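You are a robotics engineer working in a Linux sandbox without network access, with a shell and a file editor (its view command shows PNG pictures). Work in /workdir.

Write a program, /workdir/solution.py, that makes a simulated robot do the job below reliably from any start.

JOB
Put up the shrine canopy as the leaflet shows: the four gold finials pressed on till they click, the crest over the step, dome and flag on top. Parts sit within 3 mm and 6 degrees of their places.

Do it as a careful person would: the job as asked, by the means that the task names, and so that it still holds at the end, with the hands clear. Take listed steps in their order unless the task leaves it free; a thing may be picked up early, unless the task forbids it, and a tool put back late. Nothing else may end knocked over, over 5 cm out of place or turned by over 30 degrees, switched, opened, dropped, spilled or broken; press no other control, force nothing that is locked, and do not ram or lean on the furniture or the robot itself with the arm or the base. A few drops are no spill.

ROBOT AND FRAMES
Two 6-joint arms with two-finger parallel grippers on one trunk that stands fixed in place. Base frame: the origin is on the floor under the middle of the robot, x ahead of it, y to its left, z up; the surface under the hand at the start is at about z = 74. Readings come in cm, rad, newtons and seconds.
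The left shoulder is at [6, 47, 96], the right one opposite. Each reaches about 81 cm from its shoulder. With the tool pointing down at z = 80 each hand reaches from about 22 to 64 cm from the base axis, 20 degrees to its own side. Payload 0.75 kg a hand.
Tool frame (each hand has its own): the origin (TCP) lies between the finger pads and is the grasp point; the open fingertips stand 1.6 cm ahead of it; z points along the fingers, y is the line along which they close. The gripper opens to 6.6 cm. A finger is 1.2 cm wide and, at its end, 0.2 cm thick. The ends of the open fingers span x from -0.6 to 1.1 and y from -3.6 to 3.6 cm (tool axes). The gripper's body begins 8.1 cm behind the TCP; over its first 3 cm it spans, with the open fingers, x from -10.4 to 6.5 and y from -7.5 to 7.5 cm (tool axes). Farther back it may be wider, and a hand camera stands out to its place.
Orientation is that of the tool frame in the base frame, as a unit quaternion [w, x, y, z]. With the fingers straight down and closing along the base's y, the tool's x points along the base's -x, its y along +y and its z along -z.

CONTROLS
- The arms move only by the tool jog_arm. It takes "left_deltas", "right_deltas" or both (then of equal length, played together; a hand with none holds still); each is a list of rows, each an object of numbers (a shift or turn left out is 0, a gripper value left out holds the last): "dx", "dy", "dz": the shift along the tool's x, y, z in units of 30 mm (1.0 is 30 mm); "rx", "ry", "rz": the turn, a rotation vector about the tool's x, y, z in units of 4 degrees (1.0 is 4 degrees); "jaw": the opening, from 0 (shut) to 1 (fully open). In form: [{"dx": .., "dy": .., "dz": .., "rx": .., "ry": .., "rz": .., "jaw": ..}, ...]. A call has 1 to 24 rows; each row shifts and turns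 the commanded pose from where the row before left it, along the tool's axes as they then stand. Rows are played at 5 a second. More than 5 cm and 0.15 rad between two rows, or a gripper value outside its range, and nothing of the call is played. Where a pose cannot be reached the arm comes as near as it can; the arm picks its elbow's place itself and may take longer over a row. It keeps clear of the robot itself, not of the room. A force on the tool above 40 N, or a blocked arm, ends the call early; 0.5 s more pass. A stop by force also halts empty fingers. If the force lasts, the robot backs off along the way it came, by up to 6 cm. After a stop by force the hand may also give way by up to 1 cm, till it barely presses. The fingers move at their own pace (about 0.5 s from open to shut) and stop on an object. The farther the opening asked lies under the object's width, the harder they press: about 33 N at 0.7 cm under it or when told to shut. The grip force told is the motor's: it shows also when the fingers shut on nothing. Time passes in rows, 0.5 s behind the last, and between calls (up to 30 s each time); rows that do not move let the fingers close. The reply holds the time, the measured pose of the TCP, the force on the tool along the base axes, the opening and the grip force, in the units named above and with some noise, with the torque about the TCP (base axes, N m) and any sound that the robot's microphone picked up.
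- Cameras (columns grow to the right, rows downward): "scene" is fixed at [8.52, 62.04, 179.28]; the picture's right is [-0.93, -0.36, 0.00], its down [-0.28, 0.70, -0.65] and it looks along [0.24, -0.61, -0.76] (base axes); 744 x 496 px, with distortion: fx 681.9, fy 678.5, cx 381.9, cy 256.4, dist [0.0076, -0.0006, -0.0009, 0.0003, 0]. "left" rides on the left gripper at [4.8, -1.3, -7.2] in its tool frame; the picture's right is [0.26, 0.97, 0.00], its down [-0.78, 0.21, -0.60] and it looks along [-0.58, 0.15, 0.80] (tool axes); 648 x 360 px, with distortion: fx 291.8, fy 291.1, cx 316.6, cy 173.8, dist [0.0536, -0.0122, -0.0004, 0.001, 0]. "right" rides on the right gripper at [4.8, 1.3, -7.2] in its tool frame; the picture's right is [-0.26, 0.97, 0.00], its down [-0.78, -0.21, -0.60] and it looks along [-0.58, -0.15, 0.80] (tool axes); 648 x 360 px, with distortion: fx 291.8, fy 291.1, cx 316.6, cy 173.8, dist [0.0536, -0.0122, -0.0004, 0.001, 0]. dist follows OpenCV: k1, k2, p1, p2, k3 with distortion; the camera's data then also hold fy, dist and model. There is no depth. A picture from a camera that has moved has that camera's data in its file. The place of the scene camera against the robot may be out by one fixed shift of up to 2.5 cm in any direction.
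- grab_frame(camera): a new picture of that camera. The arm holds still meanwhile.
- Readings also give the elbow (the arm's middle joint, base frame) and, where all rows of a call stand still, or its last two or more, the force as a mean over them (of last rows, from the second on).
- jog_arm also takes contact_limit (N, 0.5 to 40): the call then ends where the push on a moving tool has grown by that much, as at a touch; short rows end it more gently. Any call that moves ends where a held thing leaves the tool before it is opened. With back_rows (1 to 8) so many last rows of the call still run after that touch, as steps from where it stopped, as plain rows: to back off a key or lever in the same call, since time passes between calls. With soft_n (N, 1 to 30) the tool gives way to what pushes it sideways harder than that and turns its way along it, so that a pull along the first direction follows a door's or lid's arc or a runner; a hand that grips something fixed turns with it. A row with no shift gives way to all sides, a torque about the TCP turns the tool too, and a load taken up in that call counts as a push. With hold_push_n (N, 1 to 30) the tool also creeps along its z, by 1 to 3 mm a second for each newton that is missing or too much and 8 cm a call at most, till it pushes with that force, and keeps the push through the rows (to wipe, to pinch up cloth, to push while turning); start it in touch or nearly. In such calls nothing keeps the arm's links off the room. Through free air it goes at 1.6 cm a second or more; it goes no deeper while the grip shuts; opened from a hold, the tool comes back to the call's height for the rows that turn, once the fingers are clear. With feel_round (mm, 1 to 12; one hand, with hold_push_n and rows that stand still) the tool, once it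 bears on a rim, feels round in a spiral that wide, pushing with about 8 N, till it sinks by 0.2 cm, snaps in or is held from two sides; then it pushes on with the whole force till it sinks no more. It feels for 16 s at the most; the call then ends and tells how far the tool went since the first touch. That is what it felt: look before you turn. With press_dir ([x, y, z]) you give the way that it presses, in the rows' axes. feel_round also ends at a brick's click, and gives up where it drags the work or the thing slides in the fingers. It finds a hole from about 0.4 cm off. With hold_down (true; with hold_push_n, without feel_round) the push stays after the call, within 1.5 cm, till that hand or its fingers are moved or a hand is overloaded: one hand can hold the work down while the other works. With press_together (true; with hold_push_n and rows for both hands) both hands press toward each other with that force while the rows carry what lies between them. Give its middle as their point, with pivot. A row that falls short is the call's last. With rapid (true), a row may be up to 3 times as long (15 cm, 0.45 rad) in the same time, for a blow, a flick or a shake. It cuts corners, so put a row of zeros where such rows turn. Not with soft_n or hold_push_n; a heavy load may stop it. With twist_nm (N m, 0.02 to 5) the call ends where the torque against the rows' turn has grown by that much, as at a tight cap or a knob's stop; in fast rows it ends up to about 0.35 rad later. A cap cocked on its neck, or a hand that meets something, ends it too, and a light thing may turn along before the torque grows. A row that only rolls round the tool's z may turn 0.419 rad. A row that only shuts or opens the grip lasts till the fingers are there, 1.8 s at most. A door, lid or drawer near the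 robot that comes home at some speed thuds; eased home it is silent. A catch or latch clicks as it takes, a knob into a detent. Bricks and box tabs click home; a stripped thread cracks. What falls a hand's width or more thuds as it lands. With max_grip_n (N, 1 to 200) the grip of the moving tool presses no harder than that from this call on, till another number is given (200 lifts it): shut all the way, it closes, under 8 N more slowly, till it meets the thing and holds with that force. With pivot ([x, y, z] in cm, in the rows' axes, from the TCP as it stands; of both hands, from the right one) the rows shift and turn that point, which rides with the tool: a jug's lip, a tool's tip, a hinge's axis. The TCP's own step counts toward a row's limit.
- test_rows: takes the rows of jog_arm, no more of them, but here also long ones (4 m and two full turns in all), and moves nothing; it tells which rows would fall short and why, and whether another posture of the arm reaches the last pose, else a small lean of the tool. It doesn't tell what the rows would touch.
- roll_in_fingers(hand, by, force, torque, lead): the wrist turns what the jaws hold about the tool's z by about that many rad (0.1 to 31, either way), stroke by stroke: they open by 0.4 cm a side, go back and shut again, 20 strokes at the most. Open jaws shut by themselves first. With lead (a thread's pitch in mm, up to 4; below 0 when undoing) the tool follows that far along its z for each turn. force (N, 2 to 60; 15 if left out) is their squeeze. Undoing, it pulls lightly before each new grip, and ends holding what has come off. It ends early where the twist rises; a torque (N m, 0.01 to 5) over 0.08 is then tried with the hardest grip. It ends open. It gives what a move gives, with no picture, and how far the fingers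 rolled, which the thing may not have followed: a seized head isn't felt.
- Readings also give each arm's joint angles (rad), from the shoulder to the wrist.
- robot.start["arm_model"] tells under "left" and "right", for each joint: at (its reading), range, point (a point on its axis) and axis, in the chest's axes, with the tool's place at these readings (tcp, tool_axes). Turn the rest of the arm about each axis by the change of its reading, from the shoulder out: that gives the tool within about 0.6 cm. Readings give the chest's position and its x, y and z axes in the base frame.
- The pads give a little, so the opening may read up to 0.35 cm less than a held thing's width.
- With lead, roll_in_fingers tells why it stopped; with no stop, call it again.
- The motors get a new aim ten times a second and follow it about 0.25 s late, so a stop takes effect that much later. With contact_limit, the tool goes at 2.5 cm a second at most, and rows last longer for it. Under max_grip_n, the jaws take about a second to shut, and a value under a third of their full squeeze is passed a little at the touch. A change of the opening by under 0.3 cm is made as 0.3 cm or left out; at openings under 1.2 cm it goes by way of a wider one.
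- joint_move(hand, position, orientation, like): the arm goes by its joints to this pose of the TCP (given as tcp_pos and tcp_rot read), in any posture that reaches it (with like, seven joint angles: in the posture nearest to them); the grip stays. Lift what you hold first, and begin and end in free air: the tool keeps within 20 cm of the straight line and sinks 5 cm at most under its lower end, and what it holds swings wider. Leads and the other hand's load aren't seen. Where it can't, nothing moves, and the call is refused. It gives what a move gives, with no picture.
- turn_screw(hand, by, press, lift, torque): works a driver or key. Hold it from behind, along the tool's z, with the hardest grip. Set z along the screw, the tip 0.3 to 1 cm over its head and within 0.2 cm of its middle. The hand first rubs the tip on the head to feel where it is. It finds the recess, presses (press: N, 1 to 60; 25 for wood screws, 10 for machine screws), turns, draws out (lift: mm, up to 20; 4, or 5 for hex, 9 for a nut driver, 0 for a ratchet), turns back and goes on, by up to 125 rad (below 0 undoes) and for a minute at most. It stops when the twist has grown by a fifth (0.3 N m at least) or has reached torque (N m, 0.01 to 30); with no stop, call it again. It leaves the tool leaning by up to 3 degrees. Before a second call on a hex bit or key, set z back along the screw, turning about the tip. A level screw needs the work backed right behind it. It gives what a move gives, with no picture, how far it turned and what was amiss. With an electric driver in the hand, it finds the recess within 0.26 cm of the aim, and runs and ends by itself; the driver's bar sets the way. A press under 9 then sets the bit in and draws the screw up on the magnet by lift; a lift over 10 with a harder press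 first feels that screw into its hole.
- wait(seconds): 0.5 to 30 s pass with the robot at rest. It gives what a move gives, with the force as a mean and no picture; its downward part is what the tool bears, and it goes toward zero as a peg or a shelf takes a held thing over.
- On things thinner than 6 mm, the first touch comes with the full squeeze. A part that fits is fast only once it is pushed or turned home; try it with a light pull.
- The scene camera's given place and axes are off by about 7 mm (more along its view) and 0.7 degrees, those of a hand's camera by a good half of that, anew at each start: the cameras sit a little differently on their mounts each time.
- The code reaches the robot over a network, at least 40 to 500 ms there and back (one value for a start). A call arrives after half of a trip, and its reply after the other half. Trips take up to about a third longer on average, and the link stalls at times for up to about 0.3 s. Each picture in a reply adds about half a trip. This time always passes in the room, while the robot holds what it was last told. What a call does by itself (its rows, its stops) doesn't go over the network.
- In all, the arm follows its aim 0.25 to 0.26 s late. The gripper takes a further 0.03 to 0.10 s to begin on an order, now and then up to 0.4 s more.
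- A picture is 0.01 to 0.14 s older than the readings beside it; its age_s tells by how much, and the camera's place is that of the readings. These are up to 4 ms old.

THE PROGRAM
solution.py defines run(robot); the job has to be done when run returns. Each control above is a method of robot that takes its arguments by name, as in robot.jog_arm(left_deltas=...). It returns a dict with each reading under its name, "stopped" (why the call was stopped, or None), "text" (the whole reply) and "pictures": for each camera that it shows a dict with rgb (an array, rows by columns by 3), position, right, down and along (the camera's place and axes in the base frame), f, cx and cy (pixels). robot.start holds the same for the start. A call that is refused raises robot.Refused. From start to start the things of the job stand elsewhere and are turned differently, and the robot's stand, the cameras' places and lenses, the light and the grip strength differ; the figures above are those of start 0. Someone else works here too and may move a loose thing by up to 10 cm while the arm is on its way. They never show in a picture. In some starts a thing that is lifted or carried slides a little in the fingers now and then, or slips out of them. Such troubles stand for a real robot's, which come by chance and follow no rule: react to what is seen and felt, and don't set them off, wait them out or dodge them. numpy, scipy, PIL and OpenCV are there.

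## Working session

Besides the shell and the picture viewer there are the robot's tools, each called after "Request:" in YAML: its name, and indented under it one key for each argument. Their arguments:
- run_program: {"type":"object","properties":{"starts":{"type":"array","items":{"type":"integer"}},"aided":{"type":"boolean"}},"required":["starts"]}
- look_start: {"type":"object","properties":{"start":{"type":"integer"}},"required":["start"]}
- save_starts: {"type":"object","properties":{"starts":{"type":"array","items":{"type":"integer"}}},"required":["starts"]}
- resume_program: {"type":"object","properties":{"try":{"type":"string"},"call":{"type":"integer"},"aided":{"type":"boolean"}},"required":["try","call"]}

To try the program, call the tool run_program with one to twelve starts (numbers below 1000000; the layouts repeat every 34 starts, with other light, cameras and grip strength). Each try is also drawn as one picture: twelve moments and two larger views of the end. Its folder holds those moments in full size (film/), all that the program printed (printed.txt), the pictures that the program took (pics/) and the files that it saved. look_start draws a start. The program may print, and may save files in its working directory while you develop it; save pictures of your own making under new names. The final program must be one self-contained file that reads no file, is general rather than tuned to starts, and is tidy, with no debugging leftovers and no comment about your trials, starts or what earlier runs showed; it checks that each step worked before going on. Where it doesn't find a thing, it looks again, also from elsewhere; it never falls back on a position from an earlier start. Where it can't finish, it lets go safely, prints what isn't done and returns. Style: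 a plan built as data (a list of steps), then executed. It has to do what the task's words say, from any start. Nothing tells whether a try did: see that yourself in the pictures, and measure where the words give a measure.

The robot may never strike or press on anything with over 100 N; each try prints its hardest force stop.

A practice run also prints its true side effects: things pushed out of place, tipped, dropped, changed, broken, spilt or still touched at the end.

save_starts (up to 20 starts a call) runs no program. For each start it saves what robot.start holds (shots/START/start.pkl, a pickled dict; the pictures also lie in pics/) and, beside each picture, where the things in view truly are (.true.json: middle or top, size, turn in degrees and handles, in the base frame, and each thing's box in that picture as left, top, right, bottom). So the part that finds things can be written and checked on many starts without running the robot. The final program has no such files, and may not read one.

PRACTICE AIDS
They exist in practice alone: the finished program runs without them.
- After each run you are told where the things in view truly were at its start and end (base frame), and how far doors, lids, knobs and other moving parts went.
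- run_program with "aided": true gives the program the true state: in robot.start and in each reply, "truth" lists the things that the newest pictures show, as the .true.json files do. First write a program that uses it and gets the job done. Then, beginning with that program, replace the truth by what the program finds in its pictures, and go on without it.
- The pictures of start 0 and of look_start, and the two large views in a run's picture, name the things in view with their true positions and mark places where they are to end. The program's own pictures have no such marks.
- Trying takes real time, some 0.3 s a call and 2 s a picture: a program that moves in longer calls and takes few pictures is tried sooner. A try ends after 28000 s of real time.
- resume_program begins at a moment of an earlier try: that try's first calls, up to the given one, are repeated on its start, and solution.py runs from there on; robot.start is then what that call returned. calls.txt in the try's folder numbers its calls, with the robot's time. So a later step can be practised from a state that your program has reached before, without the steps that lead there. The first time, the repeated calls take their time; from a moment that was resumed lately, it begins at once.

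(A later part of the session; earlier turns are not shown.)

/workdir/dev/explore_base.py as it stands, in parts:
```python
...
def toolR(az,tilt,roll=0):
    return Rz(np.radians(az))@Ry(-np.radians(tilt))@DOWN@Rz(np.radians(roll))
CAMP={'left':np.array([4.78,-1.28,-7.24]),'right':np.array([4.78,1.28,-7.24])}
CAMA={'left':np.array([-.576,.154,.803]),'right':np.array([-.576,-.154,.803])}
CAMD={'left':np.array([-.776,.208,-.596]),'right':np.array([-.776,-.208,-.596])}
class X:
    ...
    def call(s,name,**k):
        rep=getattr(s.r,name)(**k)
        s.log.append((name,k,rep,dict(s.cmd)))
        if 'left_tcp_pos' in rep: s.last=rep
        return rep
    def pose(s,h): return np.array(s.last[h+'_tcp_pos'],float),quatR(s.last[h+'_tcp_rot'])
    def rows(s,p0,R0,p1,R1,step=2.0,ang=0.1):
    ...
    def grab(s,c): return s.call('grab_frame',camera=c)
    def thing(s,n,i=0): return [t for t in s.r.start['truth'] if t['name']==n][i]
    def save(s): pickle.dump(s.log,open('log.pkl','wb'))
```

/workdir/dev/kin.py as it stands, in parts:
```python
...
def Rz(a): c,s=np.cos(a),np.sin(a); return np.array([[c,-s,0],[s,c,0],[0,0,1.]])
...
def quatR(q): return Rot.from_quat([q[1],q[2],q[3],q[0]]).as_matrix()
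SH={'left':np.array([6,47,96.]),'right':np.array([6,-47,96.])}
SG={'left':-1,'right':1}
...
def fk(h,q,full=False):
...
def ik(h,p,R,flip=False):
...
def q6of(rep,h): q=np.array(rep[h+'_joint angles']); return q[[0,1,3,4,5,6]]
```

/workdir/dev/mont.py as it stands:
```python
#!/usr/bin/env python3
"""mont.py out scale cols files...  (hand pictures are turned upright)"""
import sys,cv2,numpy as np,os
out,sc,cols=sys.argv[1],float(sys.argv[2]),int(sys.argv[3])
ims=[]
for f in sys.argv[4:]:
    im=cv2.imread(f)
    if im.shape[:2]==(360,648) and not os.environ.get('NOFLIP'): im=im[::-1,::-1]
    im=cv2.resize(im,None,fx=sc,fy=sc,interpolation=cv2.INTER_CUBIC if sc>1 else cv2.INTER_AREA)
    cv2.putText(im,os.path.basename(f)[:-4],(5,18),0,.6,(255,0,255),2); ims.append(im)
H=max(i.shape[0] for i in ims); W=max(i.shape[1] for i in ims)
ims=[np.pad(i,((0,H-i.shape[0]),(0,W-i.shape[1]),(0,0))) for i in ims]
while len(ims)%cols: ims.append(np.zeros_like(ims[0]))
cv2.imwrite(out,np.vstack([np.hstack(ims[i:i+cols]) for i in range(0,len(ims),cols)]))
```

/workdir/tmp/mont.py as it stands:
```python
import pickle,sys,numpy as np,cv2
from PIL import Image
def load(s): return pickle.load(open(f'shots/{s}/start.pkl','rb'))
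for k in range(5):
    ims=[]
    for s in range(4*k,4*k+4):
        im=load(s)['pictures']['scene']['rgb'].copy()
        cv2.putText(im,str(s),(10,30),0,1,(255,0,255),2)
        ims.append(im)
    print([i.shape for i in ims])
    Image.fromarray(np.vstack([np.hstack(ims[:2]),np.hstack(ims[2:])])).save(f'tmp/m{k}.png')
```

View /workdir/tmp/a.png

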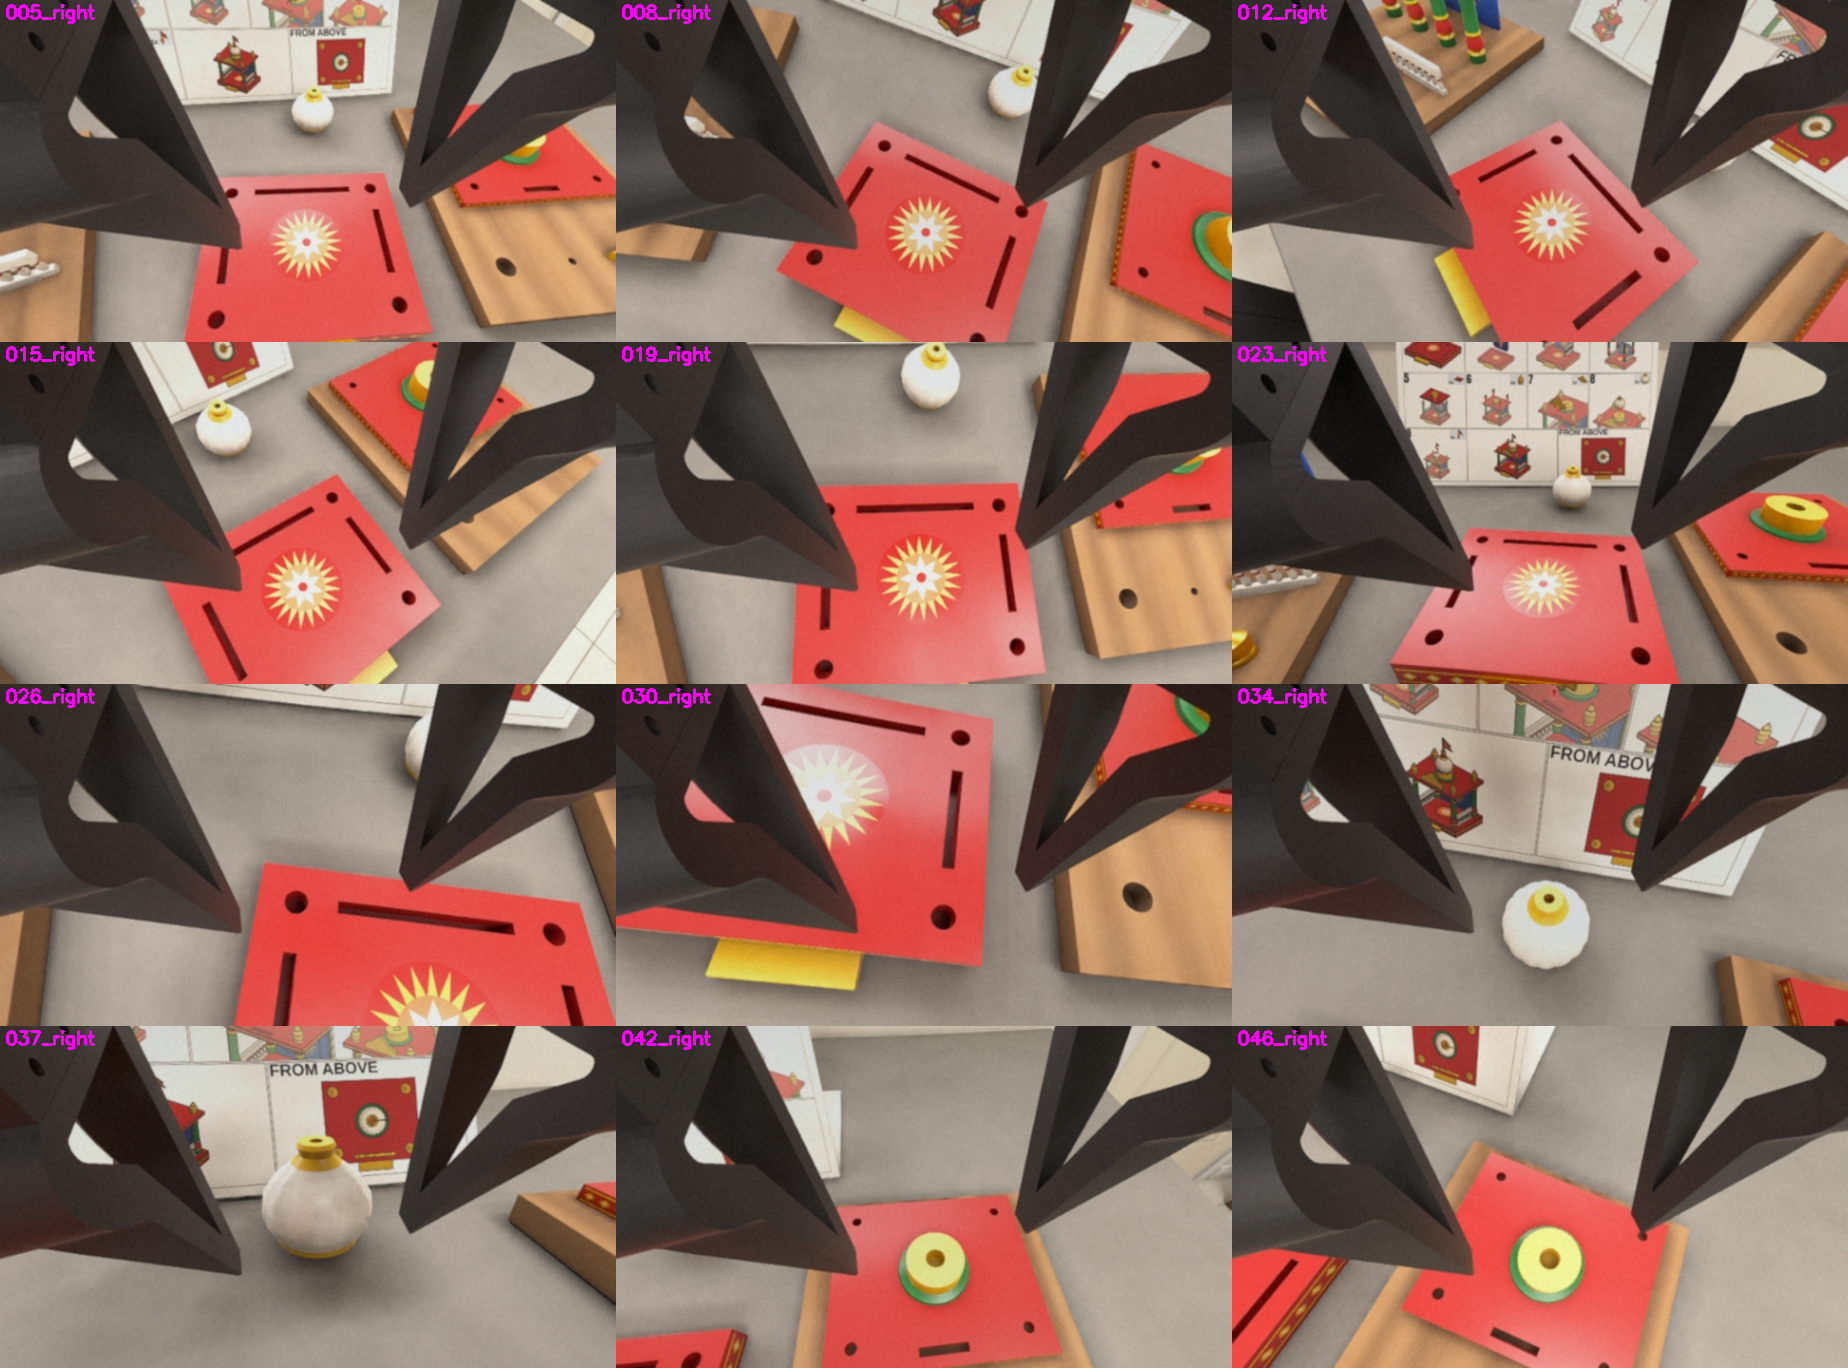

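View /workdir/tmp/b.png

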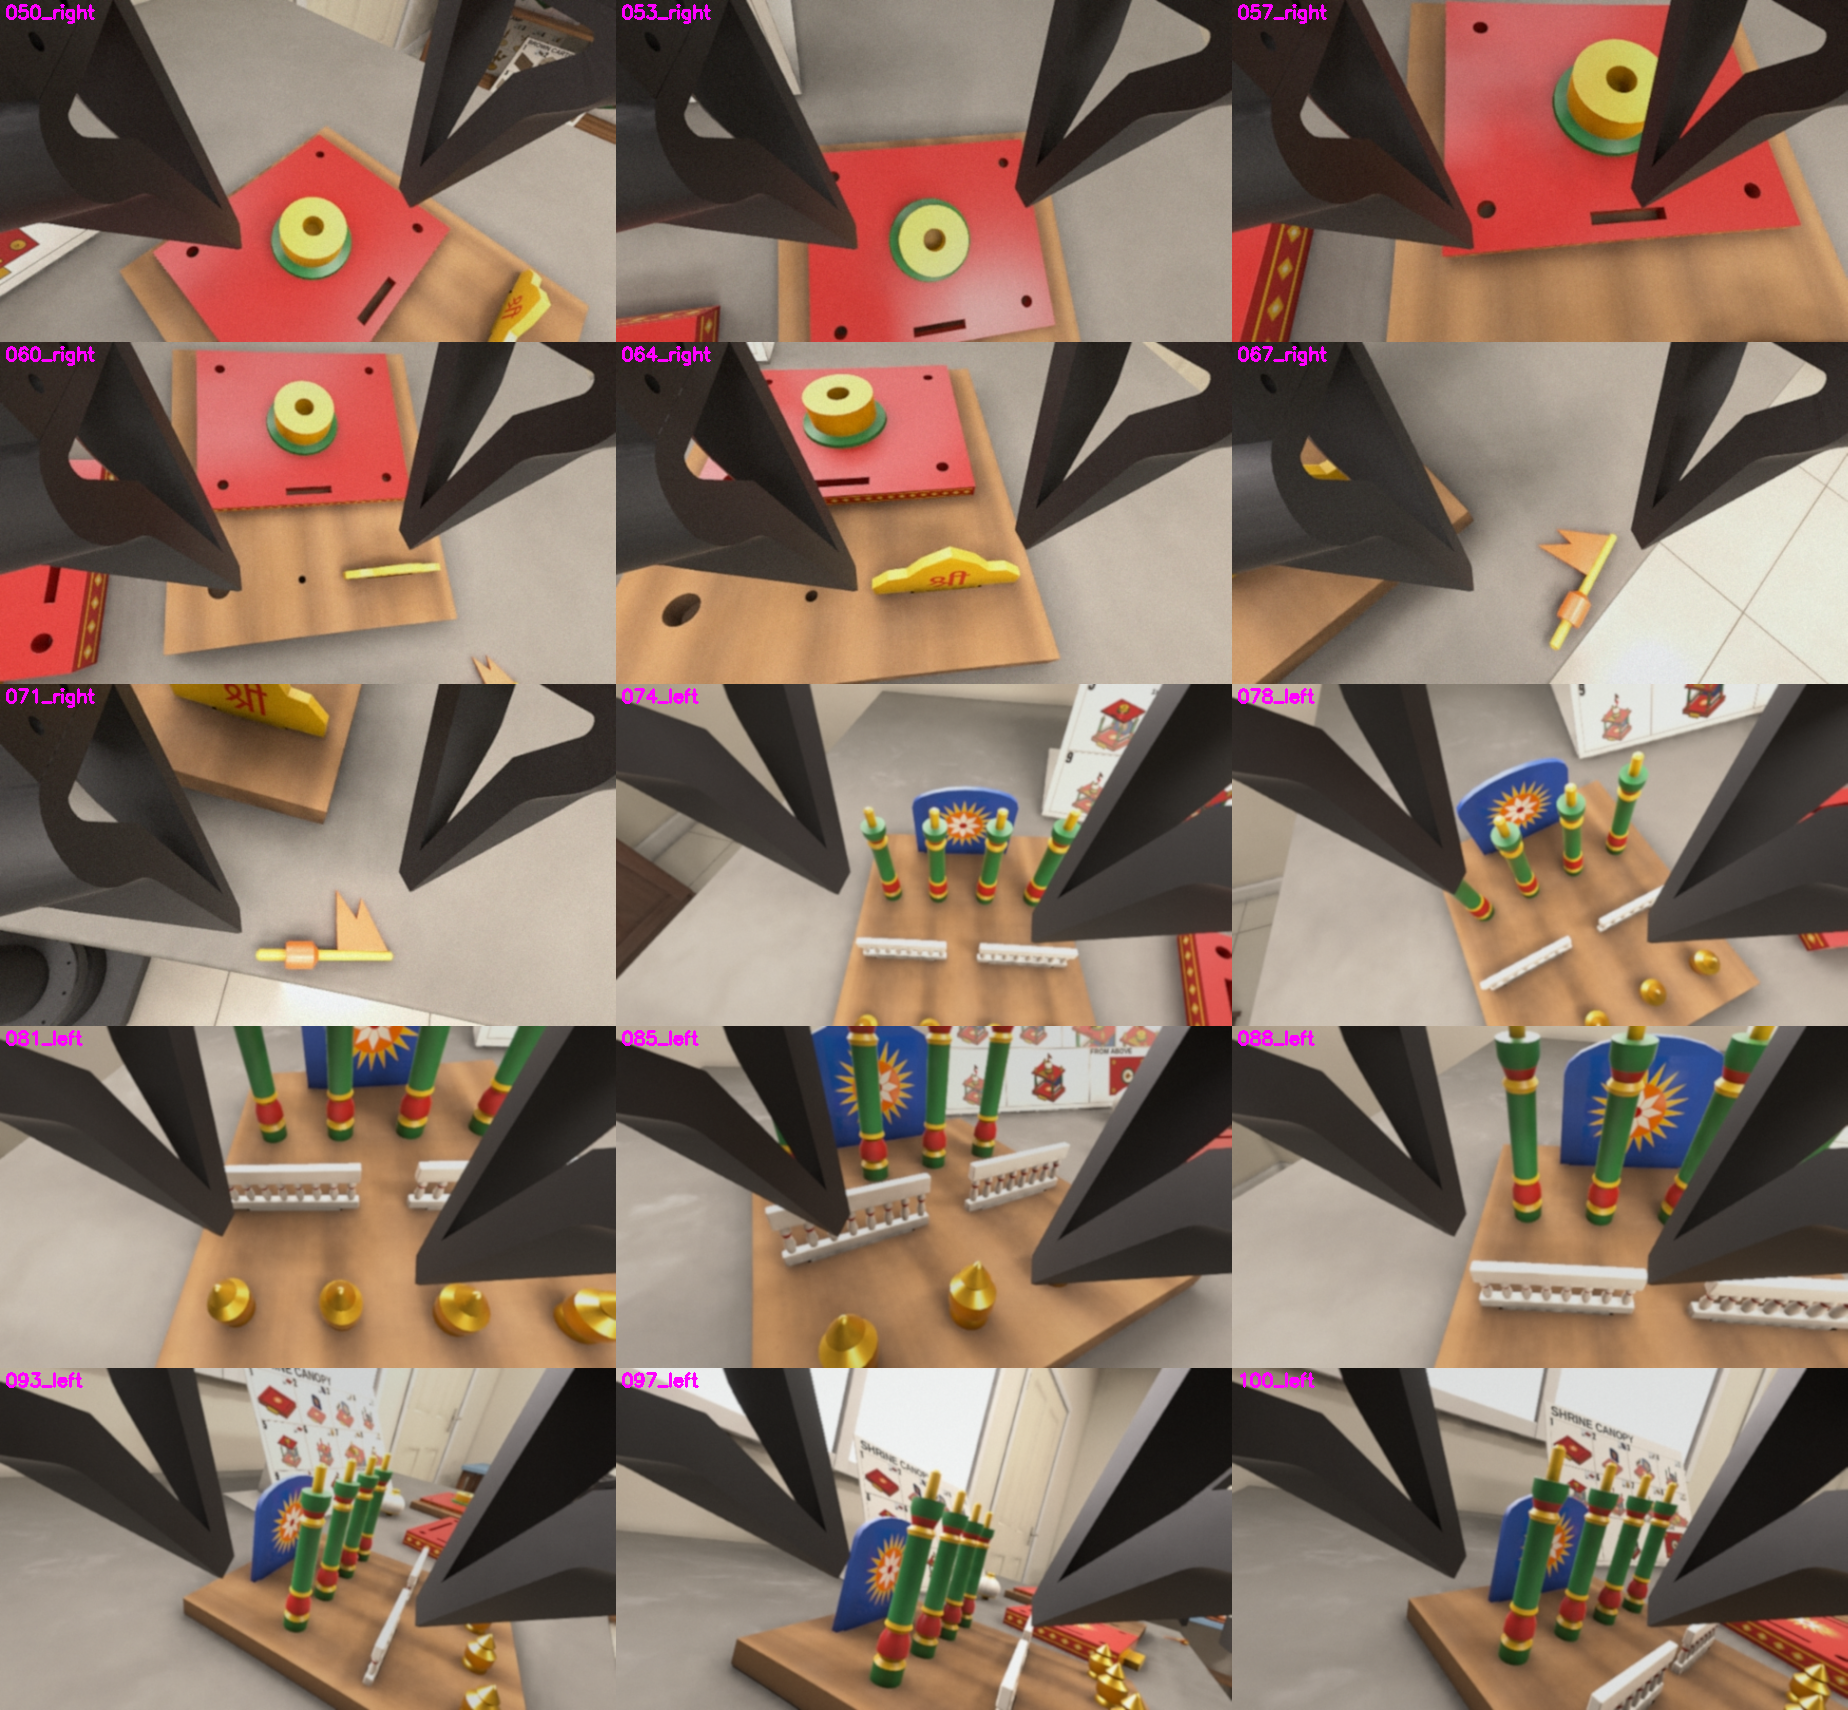

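```bash
cd /workdir
cat > dev/vis0.py <<'E'
import sys; sys.path.insert(0,'/workdir/dev')
from kin import *
import cv2,pickle
from scipy.optimize import least_squares
from scipy.ndimage import map_coordinates
np.set_printoptions(precision=3,suppress=True,linewidth=200)
def T(R=np.eye(3),p=(0,0,0)):
    M=np.eye(4); M[:3,:3]=R; M[:3,3]=p; return M
def ex(v): return T(Rot.from_rotvec(v[3:6]).as_matrix(),v[:3])
def lg(M): return np.r_[M[:3,3],Rot.from_matrix(M[:3,:3]).as_rotvec()]
def ap(M,P): return np.asarray(P)@M[:3,:3].T+M[:3,3]
inv=np.linalg.inv
class View:
    def __init__(s,pic):
        s.rgb=pic['rgb']; s.f=np.array([pic['f'],pic['fy']]); s.c=np.array([pic['cx'],pic['cy']]); s.d=pic['dist']
        R=np.array([pic['right'],pic['down'],pic['along']]).T; u,_,v=np.linalg.svd(R)
        s.T0=T(u@v,pic['position']); s.T=s.T0.copy(); s.im=s.rgb.astype(np.float32)
    def pc(s,P):
        x=P[:,:2]/np.maximum(P[:,2:],1e-3); r=np.minimum((x*x).sum(1,keepdims=True),3); k1,k2,p1,p2,_=s.d
        a,b=x[:,:1],x[:,1:]
        x=x*(1+k1*r+k2*r*r)+np.hstack([2*p1*a*b+p2*(r+2*a*a),p1*(r+2*b*b)+2*p2*a*b])
        return x*s.f+s.c
    def pr(s,P,M=None): return s.pc(ap(inv(s.T if M is None else M),np.atleast_2d(P)))
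    def ray(s,uv):
        K=np.array([[s.f[0],0,s.c[0]],[0,s.f[1],s.c[1]],[0,0,1]])
        x=cv2.undistortPoints(np.array(uv,float).reshape(-1,1,2),K,s.d)[:,0]
        return np.c_[x,np.ones(len(x))]
    def onplane(s,uv,p0,n):
        d=s.ray(uv)@s.T[:3,:3].T; o=s.T[:3,3]
        return o+d*(((np.array(p0)-o)@n)/(d@n))[:,None]
    def sample(s,uv):
        sh=uv.shape[:-1]; uv=uv.reshape(-1,2)
        return np.stack([map_coordinates(s.im[...,c],[uv[:,1],uv[:,0]],order=1,mode='nearest') for c in range(3)],-1).reshape(*sh,3)
    def rectify(s,M,xr,yr,res):
        xs=np.arange(xr[0],xr[1],res); ys=np.arange(yr[1],yr[0],-res); X,Y=np.meshgrid(xs,ys)
        uv=s.pr(ap(M,np.c_[X.ravel(),Y.ravel(),0*X.ravel()])).reshape(*X.shape,2).astype(np.float32)
        return cv2.remap(s.rgb,uv[...,0],uv[...,1],cv2.INTER_CUBIC)
def views(path):
    log=pickle.load(open(path,'rb')); out=[]; last=log[0][2]
    for i,(n,k,rep,*c) in enumerate(log):
        if 'left_tcp_pos' in rep: last=rep
        if n=='grab_frame':
            v=View(rep['pictures'][k['camera']]); v.h=k['camera']; v.rep=last; v.i=i; v.truth=rep.get('truth'); v.cmd=c[0] if c else None; out.append(v)
    return out
E
cat > tmp/g1.py <<'E'
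import sys; sys.path.insert(0,'/workdir/dev')
from vis0 import *
V=views('runs/005_start0/log.pkl')
PL=T(Rz(np.radians(-95)),[39.4,-24.2,76.8]); RF=T(Rz(np.radians(-94)),[49.4,-51.6,77.2])
ims=[]
for v in V[:8]:
    ims.append(v.rectify(PL,(-13,13),(-12,12),0.06))
for v in V[10:18]:
    ims.append(v.rectify(RF,(-13,13),(-12,12),0.06))
cv2.imwrite('tmp/a.png',np.vstack([np.hstack(ims[i:i+4]) for i in range(0,16,4)])[...,::-1][::1,::1])
im=cv2.imread('tmp/a.png'); cv2.imwrite('tmp/a.png',cv2.resize(im,None,fx=.7,fy=.7,interpolation=cv2.INTER_AREA))
E
python3 tmp/g1.py
```

```text
(no output)
```

View /workdir/tmp/a.png

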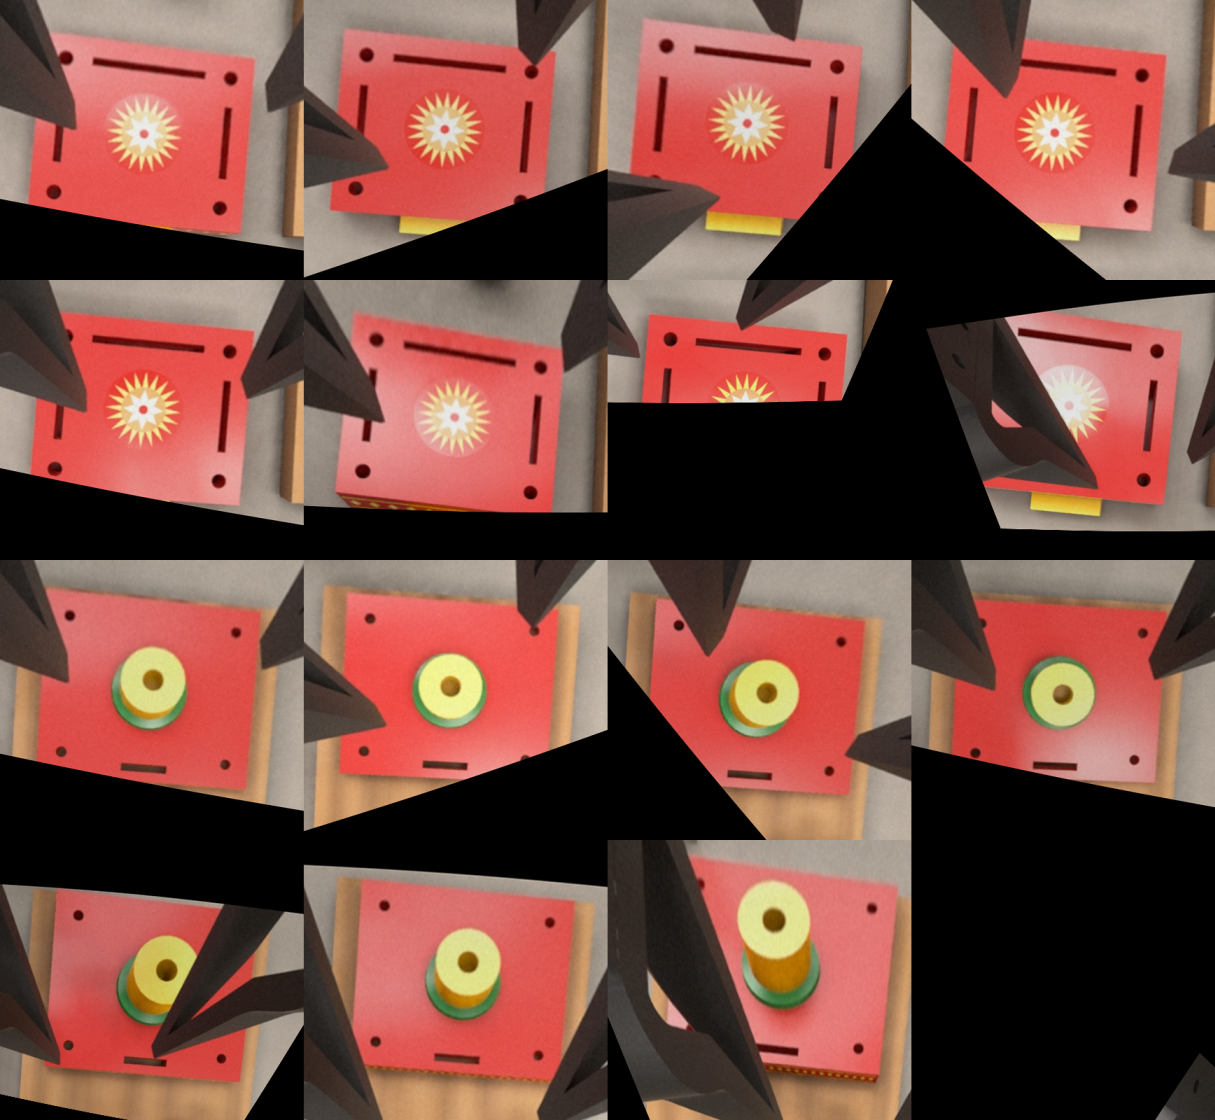

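```bash
cd /workdir; cat >> dev/vis0.py <<'E'
def seg(a,b,n,inw):
    a,b=np.array(a,float),np.array(b,float); t=(np.arange(n)+.5)/n
    return np.hstack([a+np.outer(t,b-a),np.tile((b-a)/np.linalg.norm(b-a),(n,1)),np.tile(inw,(n,1))])
def circ(c,r,n,sg):
    a=np.arange(n)*2*np.pi/n; d=np.c_[np.cos(a),np.sin(a),0*a]
    return np.hstack([np.array(c)+r*d,np.c_[-d[:,1],d[:,0],0*a],sg*d])
def rect(c,w,h,step,sg,m=0.15):
    x,y,z=c; out=[]
    for s in(-1,1):
        out.append(seg((x-w/2+m,y+s*h/2,z),(x+w/2-m,y+s*h/2,z),max(1,int(round(w)/step)),(0,s*sg,0)))
        out.append(seg((x+s*w/2,y-h/2+m,z),(x+s*w/2,y+h/2-m,z),max(1,int(round(h)/step)),(s*sg,0,0)))
    return np.vstack(out)
def redness(c):
    r,g,b=c[...,0],c[...,1],c[...,2]
    return np.clip((r-np.maximum(g,b))/(r+20)/0.15-0.6,0,1)*np.clip((r-110)/40,0,1)*np.clip(2-(g-b)/(r-b+5)/0.2,0,1)
def measure(v,M,E,rng,member=None):
    P=ap(inv(v.T)@M,E[:,:3]); R=(inv(v.T)@M)[:3,:3]
    u=v.pc(P); t=v.pc(P+0.01*E[:,3:6]@R.T)-u; w=v.pc(P+0.01*E[:,6:9]@R.T)-u
    t/=np.linalg.norm(t,axis=1,keepdims=True)+1e-12; n=np.c_[t[:,1],-t[:,0]]; n*=-np.sign((n*w).sum(1))[:,None]
    s=np.arange(-rng-3,rng+3.01,.5)
    pr=sum(v.sample(u[:,None]+s[None,:,None]*n[:,None]+k*t[:,None]) for k in(-1,0,1))/3
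    g=np.linalg.norm(pr[:,8:-4]-pr[:,4:-8],axis=2); ss=s[6:-6]
    sc=g.copy()
    if member: sc=sc*member(pr[:,2:-10])
    k=(sc*np.exp(-.5*(ss/(1.5*rng))**2)).argmax(1); i=np.arange(len(u))
    a,b=pr[i,k+6-4],pr[i,k+6+4]; d=b-a
    win=pr[i[:,None],k[:,None]+6+np.arange(-4,5)]
    fr=((win-a[:,None])*d[:,None]).sum(2)/((d*d).sum(1)[:,None]+1e-6)
    off=ss[k]+2-0.5*(fr[:,1:-1].sum(1)+.5)
    H,W=v.rgb.shape[:2]
    ok=(sc[i,k]>15)&(u[:,0]>4)&(u[:,0]<W-5)&(u[:,1]>4)&(u[:,1]<H-5)&(P[:,2]>1)&(np.abs(off-ss[k])<1.2)
    ok&=~((b.max(1)<100)&(b[:,0]<1.5*b[:,1]))
    return u+off[:,None]*n,n,ok
def fit(v,M,E,ranges=(16,10,6,3,2),member=redness):
    for rng in ranges:
        q,n,ok=measure(v,M,E,rng,member); P=ap(M,E[ok,:3]); T0=v.T
        r=least_squares(lambda x:np.r_[((v.pr(P,T0@ex(x))-q[ok])*n[ok]).sum(1),x*[.1,.1,.1,3,3,3]],np.zeros(6),loss='cauchy',f_scale=rng/5)
        v.T=T0@ex(r.x)
    return ok.sum(),np.median(np.abs(r.fun))
E
cat > tmp/g2.py <<'E'
import sys; sys.path.insert(0,'/workdir/dev')
from vis0 import *
V=views('runs/005_start0/log.pkl')
PL=T(Rz(np.radians(-95)),[39.4,-24.2,76.8])@T(p=(0,.9,0)); RF=T(Rz(np.radians(-94)),[49.4,-51.6,77.2])
def plinth(g):
    hx,hy,r,by,bl,bw,sx,sy,sl,sw=g
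    return np.vstack([rect((0,0,0),19,16,.5,-1)]+[circ((a*hx,b*hy,0),r,20,1) for a in(-1,1) for b in(-1,1)]+[rect((0,by,0),bl,bw,.4,1)]+[rect((a*sx,sy,0),sw,sl,.4,1) for a in(-1,1)])
def roof(g):
    hx,hy,r,by,bl,bw=g
    return np.vstack([rect((0,0,0),19,16,.5,-1)]+[circ((a*hx,b*hy,0),r,20,1) for a in(-1,1) for b in(-1,1)]+[rect((0,by,0),bl,bw,.4,1)])
res={}
for M,fn,g,vs in[(PL,plinth,[7.2,5.7,.65,5.7,9.7,.7,7.2,0,6.2,.7],V[:8]),(RF,roof,[7.2,5.7,.45,-6.8,3.9,.7],V[10:16])]:
    g=np.array(g)
    for v in vs:
        tp=T(quatR(v.rep['right_tcp_rot']),v.rep['right_tcp_pos'])
        v.T=tp@T(Rz(np.radians(-5)))@inv(tp)@v.T
        print(v.i,fit(v,M,fn(g),(24,16,10,6,3,2)))
    for it in range(3):
        obs=[measure(v,M,fn(g),2,redness) for v in vs]
        def f(x):
            E=fn(x[:len(g)]); P=ap(M,E[:,:3])
            return np.concatenate([((v.pr(P[ok],v.T@ex(x[len(g)+6*i:][:6]))-q[ok])*n[ok]).sum(1) for i,(v,(q,n,ok)) in enumerate(zip(vs,obs))])
        r=least_squares(f,np.r_[g,np.zeros(6*len(vs))],loss='cauchy',f_scale=.4)
        for i,v in enumerate(vs): v.T=v.T@ex(r.x[len(g)+6*i:][:6])
        g=r.x[:len(g)]; print(g,np.median(np.abs(r.fun)))
    for v in vs:
        tp=T(quatR(v.rep['right_tcp_rot']),v.rep['right_tcp_pos'])
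        D=inv(tp)@v.T@inv(v.T0)@tp; d=lg(D); print(v.i,'tool-frame error',d[:3],np.degrees(d[3:]),'world',tp[:3,:3]@d[:3],np.degrees(tp[:3,:3]@d[3:]))
        res[v.i]=v.T
pickle.dump(res,open('tmp/g2.pkl','wb'))
E
python3 tmp/g2.py
```

```text
4 (np.int64(272), np.float64(0.8196180155673424))
7 (np.int64(261), np.float64(0.5000881969575526))
10 (np.int64(266), np.float64(0.5645076546169729))
13 (np.int64(239), np.float64(0.6059723073525174))
16 (np.int64(244), np.float64(0.6445575428871055))
19 (np.int64(290), np.float64(0.5920262952010915))
22 (np.int64(133), np.float64(0.1837167961890259))
25 (np.int64(208), np.float64(0.9022881152041375))Traceback (most recent call last):
  File "/workdir/tmp/g2.py", line 23, in <module>
    r=least_squares(f,np.r_[g,np.zeros(6*len(vs))],loss='cauchy',f_scale=.4)
    return func(*args, **kwargs)
    result = trf(vector_fun.fun, vector_fun.jac, x0, f0, J0, lb, ub, ftol, xtol,
                 gtol, max_nfev, x_scale, loss_function, tr_solver,
                 tr_options.copy(), verbose, callback=callback_wrapped)
    return trf_no_bounds(
        fun, jac, x0, f0, J0, ftol, xtol, gtol, max_nfev, x_scale,
        loss_function, tr_solver, tr_options, verbose, callback=callback)
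    f_new = fun(x_new)
    self._update_fun()
    ~~~~~~~~~~~~~~~~^^
    self.f = self.fun_wrapped(xp_copy(self.x))
             ~~~~~~~~~~~~~~~~^^^^^^^^^^^^^^^^^
    return np.atleast_1d(self.fun(x))
                         ~~~~~~~~^^^
    return self.f(x, *self.args, **self.kwargs)
           ~~~~~~^^^^^^^^^^^^^^^^^^^^^^^^^^^^^^
  File "/workdir/tmp/g2.py", line 22, in f
    return np.concatenate([((v.pr(P[ok],v.T@ex(x[len(g)+6*i:][:6]))-q[ok])*n[ok]).sum(1) for i,(v,(q,n,ok)) in enumerate(zip(vs,obs))])
                                  ~^^^^
IndexError: boolean index did not match indexed array along axis 0; size of axis is 358 but size of corresponding boolean axis is 342
```

```bash
cd /workdir; python3 - <<'E'
s=open('dev/vis0.py').read()
s=s.replace("def rect(c,w,h,step,sg,m=0.15):","def rect(c,w,h,nw,nh,sg,m=0.15):").replace("max(1,int(round(w)/step))","nw").replace("max(1,int(round(h)/step))","nh")
open('dev/vis0.py','w').write(s)
s=open('tmp/g2.py').read()
s=s.replace("19,16,.5,-1","19,H,38,32,-1").replace("bl,bw,.4,1","bl,bw,20,2,1").replace("sw,sl,.4,1","sw,sl,2,16,1")
s=s.replace("sl,sw=g","sl,sw,H,oy=g").replace("bl,bw=g","bl,bw,H,oy=g").replace("6.2,.7]","6.2,.7,16,0]").replace("3.9,.7]","3.9,.7,16,0]").replace("b*hy,0)","b*hy+oy,0)").replace("range(3)","range(5)").replace("fn(g),2,","fn(g),3 if it<3 else 2,")
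open('tmp/g2.py','w').write(s)
E
python3 tmp/g2.py
```

```text
4 (np.int64(265), np.float64(0.7650086647342512))
7 (np.int64(256), np.float64(0.5144050088298933))
10 (np.int64(259), np.float64(0.5628067456173229))
13 (np.int64(236), np.float64(0.6206640866420571))
16 (np.int64(239), np.float64(0.6597583690025087))
19 (np.int64(284), np.float64(0.6241761822688495))
22 (np.int64(123), np.float64(0.19422168354896463))
25 (np.int64(199), np.float64(0.8102472523495897))
[ 7.388  5.883  0.604  5.89  10.06   0.65   7.388  0.001  6.448  0.664 15.969  0.01 ] 0.11812333862191052
[ 7.403  5.898  0.615  5.905 10.081  0.651  7.402  0.002  6.477  0.666 15.986  0.006] 0.09583883305562531
[ 7.405  5.899  0.616  5.905 10.081  0.652  7.402  0.002  6.479  0.666 15.987  0.006] 0.07523176466253387
[ 7.405  5.899  0.616  5.906 10.082  0.652  7.402  0.003  6.478  0.666 15.987  0.006] 0.0735555084099393
[ 7.405  5.899  0.616  5.906 10.082  0.652  7.402  0.002  6.479  0.666 15.987  0.006] 0.07286716831401355
4 tool-frame error [ 0.195 -0.117 -0.78 ] [ 3.352 -0.252 -4.944] world [-0.192 -0.112  0.781] [-3.332 -0.222  4.959]
7 tool-frame error [ 0.546 -0.124 -0.931] [ 3.335  1.87  -3.981] world [-0.198 -0.252  1.039] [-2.879  0.525  4.68 ]
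10 tool-frame error [ 0.844 -0.139 -0.825] [ 1.032  3.002 -5.227] world [-0.295 -0.788  0.84 ] [-3.047  0.695  5.257]
13 tool-frame error [ 0.206  0.14  -0.727] [ 3.706 -1.443 -4.37 ] world [0.053 0.126 0.756] [-2.888 -0.037  5.155]
16 tool-frame error [ 0.408  0.06  -0.903] [ 4.102  0.469 -3.442] world [0.003 0.058 0.991] [-2.303  0.472  4.834]
19 tool-frame error [ 0.065 -0.115 -0.656] [ 2.122 -0.55  -6.063] world [-0.261 -0.15   0.598] [-3.905 -1.133  5.004]
22 tool-frame error [0.994 0.057 0.083] [ 4.043 -7.003 -4.647] world [-0.978 -0.111  0.171] [-1.499 -7.356  5.534]
25 tool-frame error [ 0.384 -0.147 -0.827] [ 3.313  1.004 -5.224] world [-0.116 -0.165  0.902] [-1.9    0.718  5.928]
35 (np.int64(219), np.float64(0.3549188219940156))
38 (np.int64(208), np.float64(0.13083364696728936))
41 (np.int64(200), np.float64(0.19503421834705303))
44 (np.int64(196), np.float64(0.14747544572885338))
47 (np.int64(147), np.float64(0.444610551340664))
50 (np.int64(253), np.float64(0.19193632913152298))
[ 7.389  5.884  0.404 -6.798  4.076  0.667 15.991 -0.003] 0.11855771138748115
[ 7.397  5.896  0.438 -6.803  4.083  0.667 15.993 -0.004] 0.07818693041154515
[ 7.398  5.896  0.439 -6.804  4.082  0.667 15.993 -0.004] 0.0678350841696902
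[ 7.398  5.896  0.439 -6.804  4.083  0.667 15.993 -0.004] 0.06608957823099232
[ 7.398  5.896  0.439 -6.804  4.083  0.667 15.993 -0.004] 0.06540566426138875
35 tool-frame error [ 0.551  0.287 -1.052] [ 2.337  2.26  -4.07 ] world [-0.562  0.277  1.048] [-2.382  2.223  4.064]
38 tool-frame error [ 0.684  0.366 -1.252] [ 1.667  3.186 -2.913] world [-0.479  0.143  1.385] [-2.326  2.33   3.252]
41 tool-frame error [ 0.433  0.329 -0.973] [ 3.28  -0.215 -4.117] world [-0.103  0.52   0.98 ] [-2.576  1.894  4.187]
44 tool-frame error [ 0.705  0.414 -1.273] [ 2.833  2.183 -1.995] world [-0.103  0.405  1.455] [-1.721  2.172  3.015]
47 tool-frame error [ 0.442 -0.549 -0.946] [-3.398  1.904 -6.336] world [-0.158 -0.555  1.029] [5.043 1.869 5.136]
50 tool-frame error [ 0.635  0.218 -1.247] [ 2.887  2.135 -3.323] world [-0.161  0.206  1.392] [-1.549  2.1    4.138]
```

```bash
cd /workdir
cat >> dev/explore_base.py <<'E'
def jrows(h,qs):
    out=[]
    for a,b in zip(qs[:-1],qs[1:]):
        p0,R0=fk(h,a); p1,R1=fk(h,b); d=R0.T@(p1-p0)/3; w=np.degrees(Rot.from_matrix(R0.T@R1).as_rotvec())/4
        out.append(dict(zip(('dx','dy','dz','rx','ry','rz'),map(float,np.r_[d,w]))))
    return out
def jmove(s,h,q,step=3.,ang=.13,hold=0,**k):
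    q0=s.q[h]; n=1
    while True:
        qs=[q0+(q-q0)*i/n for i in range(n+1)]; rows=jrows(h,qs)
        if all(np.linalg.norm([r['dx'],r['dy'],r['dz']])*3<=step and np.radians(4*np.linalg.norm([r['rx'],r['ry'],r['rz']]))<=ang for r in rows): break
        n+=1
    rows+=[{}]*hold
    s.q[h]=np.array(q); s.cmd[h]=fk(h,q)
    for i in range(0,len(rows),24):
        rep=s.call('jog_arm',**{h+'_deltas':rows[i:i+24]},**k)
        if rep['stopped']: print('STOP',rep['stopped']); s.cmd[h]=s.pose(h); s.q[h]=q6of(rep,h); break
    return rep
X.jmove=jmove
LO=np.array([-3.05,-1.8,.25,-3.05,-1.8,-3.05]); HI=np.array([3.05,1.2,3.1,3.05,2.15,3.05])
E
cat dev/kin.py dev/explore_base.py > solution.py; cat >> solution.py <<'E'
def run(robot):
    x=X(robot); x.q={h:ik(h,*x.pose(h)) for h in('left','right')}
    t=time.time()
    try: go(x)
    finally: x.save(); print('wall',time.time()-t)
def go(x):
    pl=np.array(x.thing('canopy plinth')['centre'])+[0,0,1.4]
    rng=np.random.default_rng(1)
    park={h:ik(h,np.array([38,47.*-SG[h],108]),toolR(0,0)) for h in SG}
    for h in SG: x.jmove(h,park[h])
    box=np.array([[a,b,c] for a in(-10.4,6.5) for b in(-7.5,7.5) for c in(-8.1,-14)]+[[0,0,1.6]])
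    for h in('right','left'):
        qs=[]
        while len(qs)<22:
            tgt=pl+np.r_[rng.uniform(-4,4,2),0]
            a0=np.degrees(np.arctan2(*(pl-SH[h])[1::-1]))
            R=toolR(a0+rng.uniform(-50,50),rng.uniform(-20,50),rng.choice([0,0,rng.uniform(-170,170)]))
            d=CAMA[h]-.25*CAMD[h]; d/=np.linalg.norm(d)
            if (R@d)[2]>-.55: continue
            p=tgt-R@(d*rng.uniform(24,40)+CAMP[h]); q=ik(h,p,R)
            if q is None or (q<LO).any() or (q>HI).any() or abs(q[4])<.3: continue
            B=p+box@R.T
            if B[:,2].min()<95 or B[:,0].max()>pl[0]+17: continue
            qs.append(q)
        while qs:
            i=int(np.argmin([np.abs(q-x.q[h]).sum() for q in qs])); q=qs.pop(i)
            x.jmove(h,q,hold=2); x.grab(h)
        if h=='right':
            q=ik(h,np.array([48,-25,100.]),toolR(25,20)); x.jmove(h,q)
            for j in(1,2,4):
                for d in[6]*5+[-6]*10+[6]*5:
                    q=q.copy(); q[j]+=d/1000; x.jmove(h,q)
        x.jmove(h,park[h])
E
```

```text
(no output)
```

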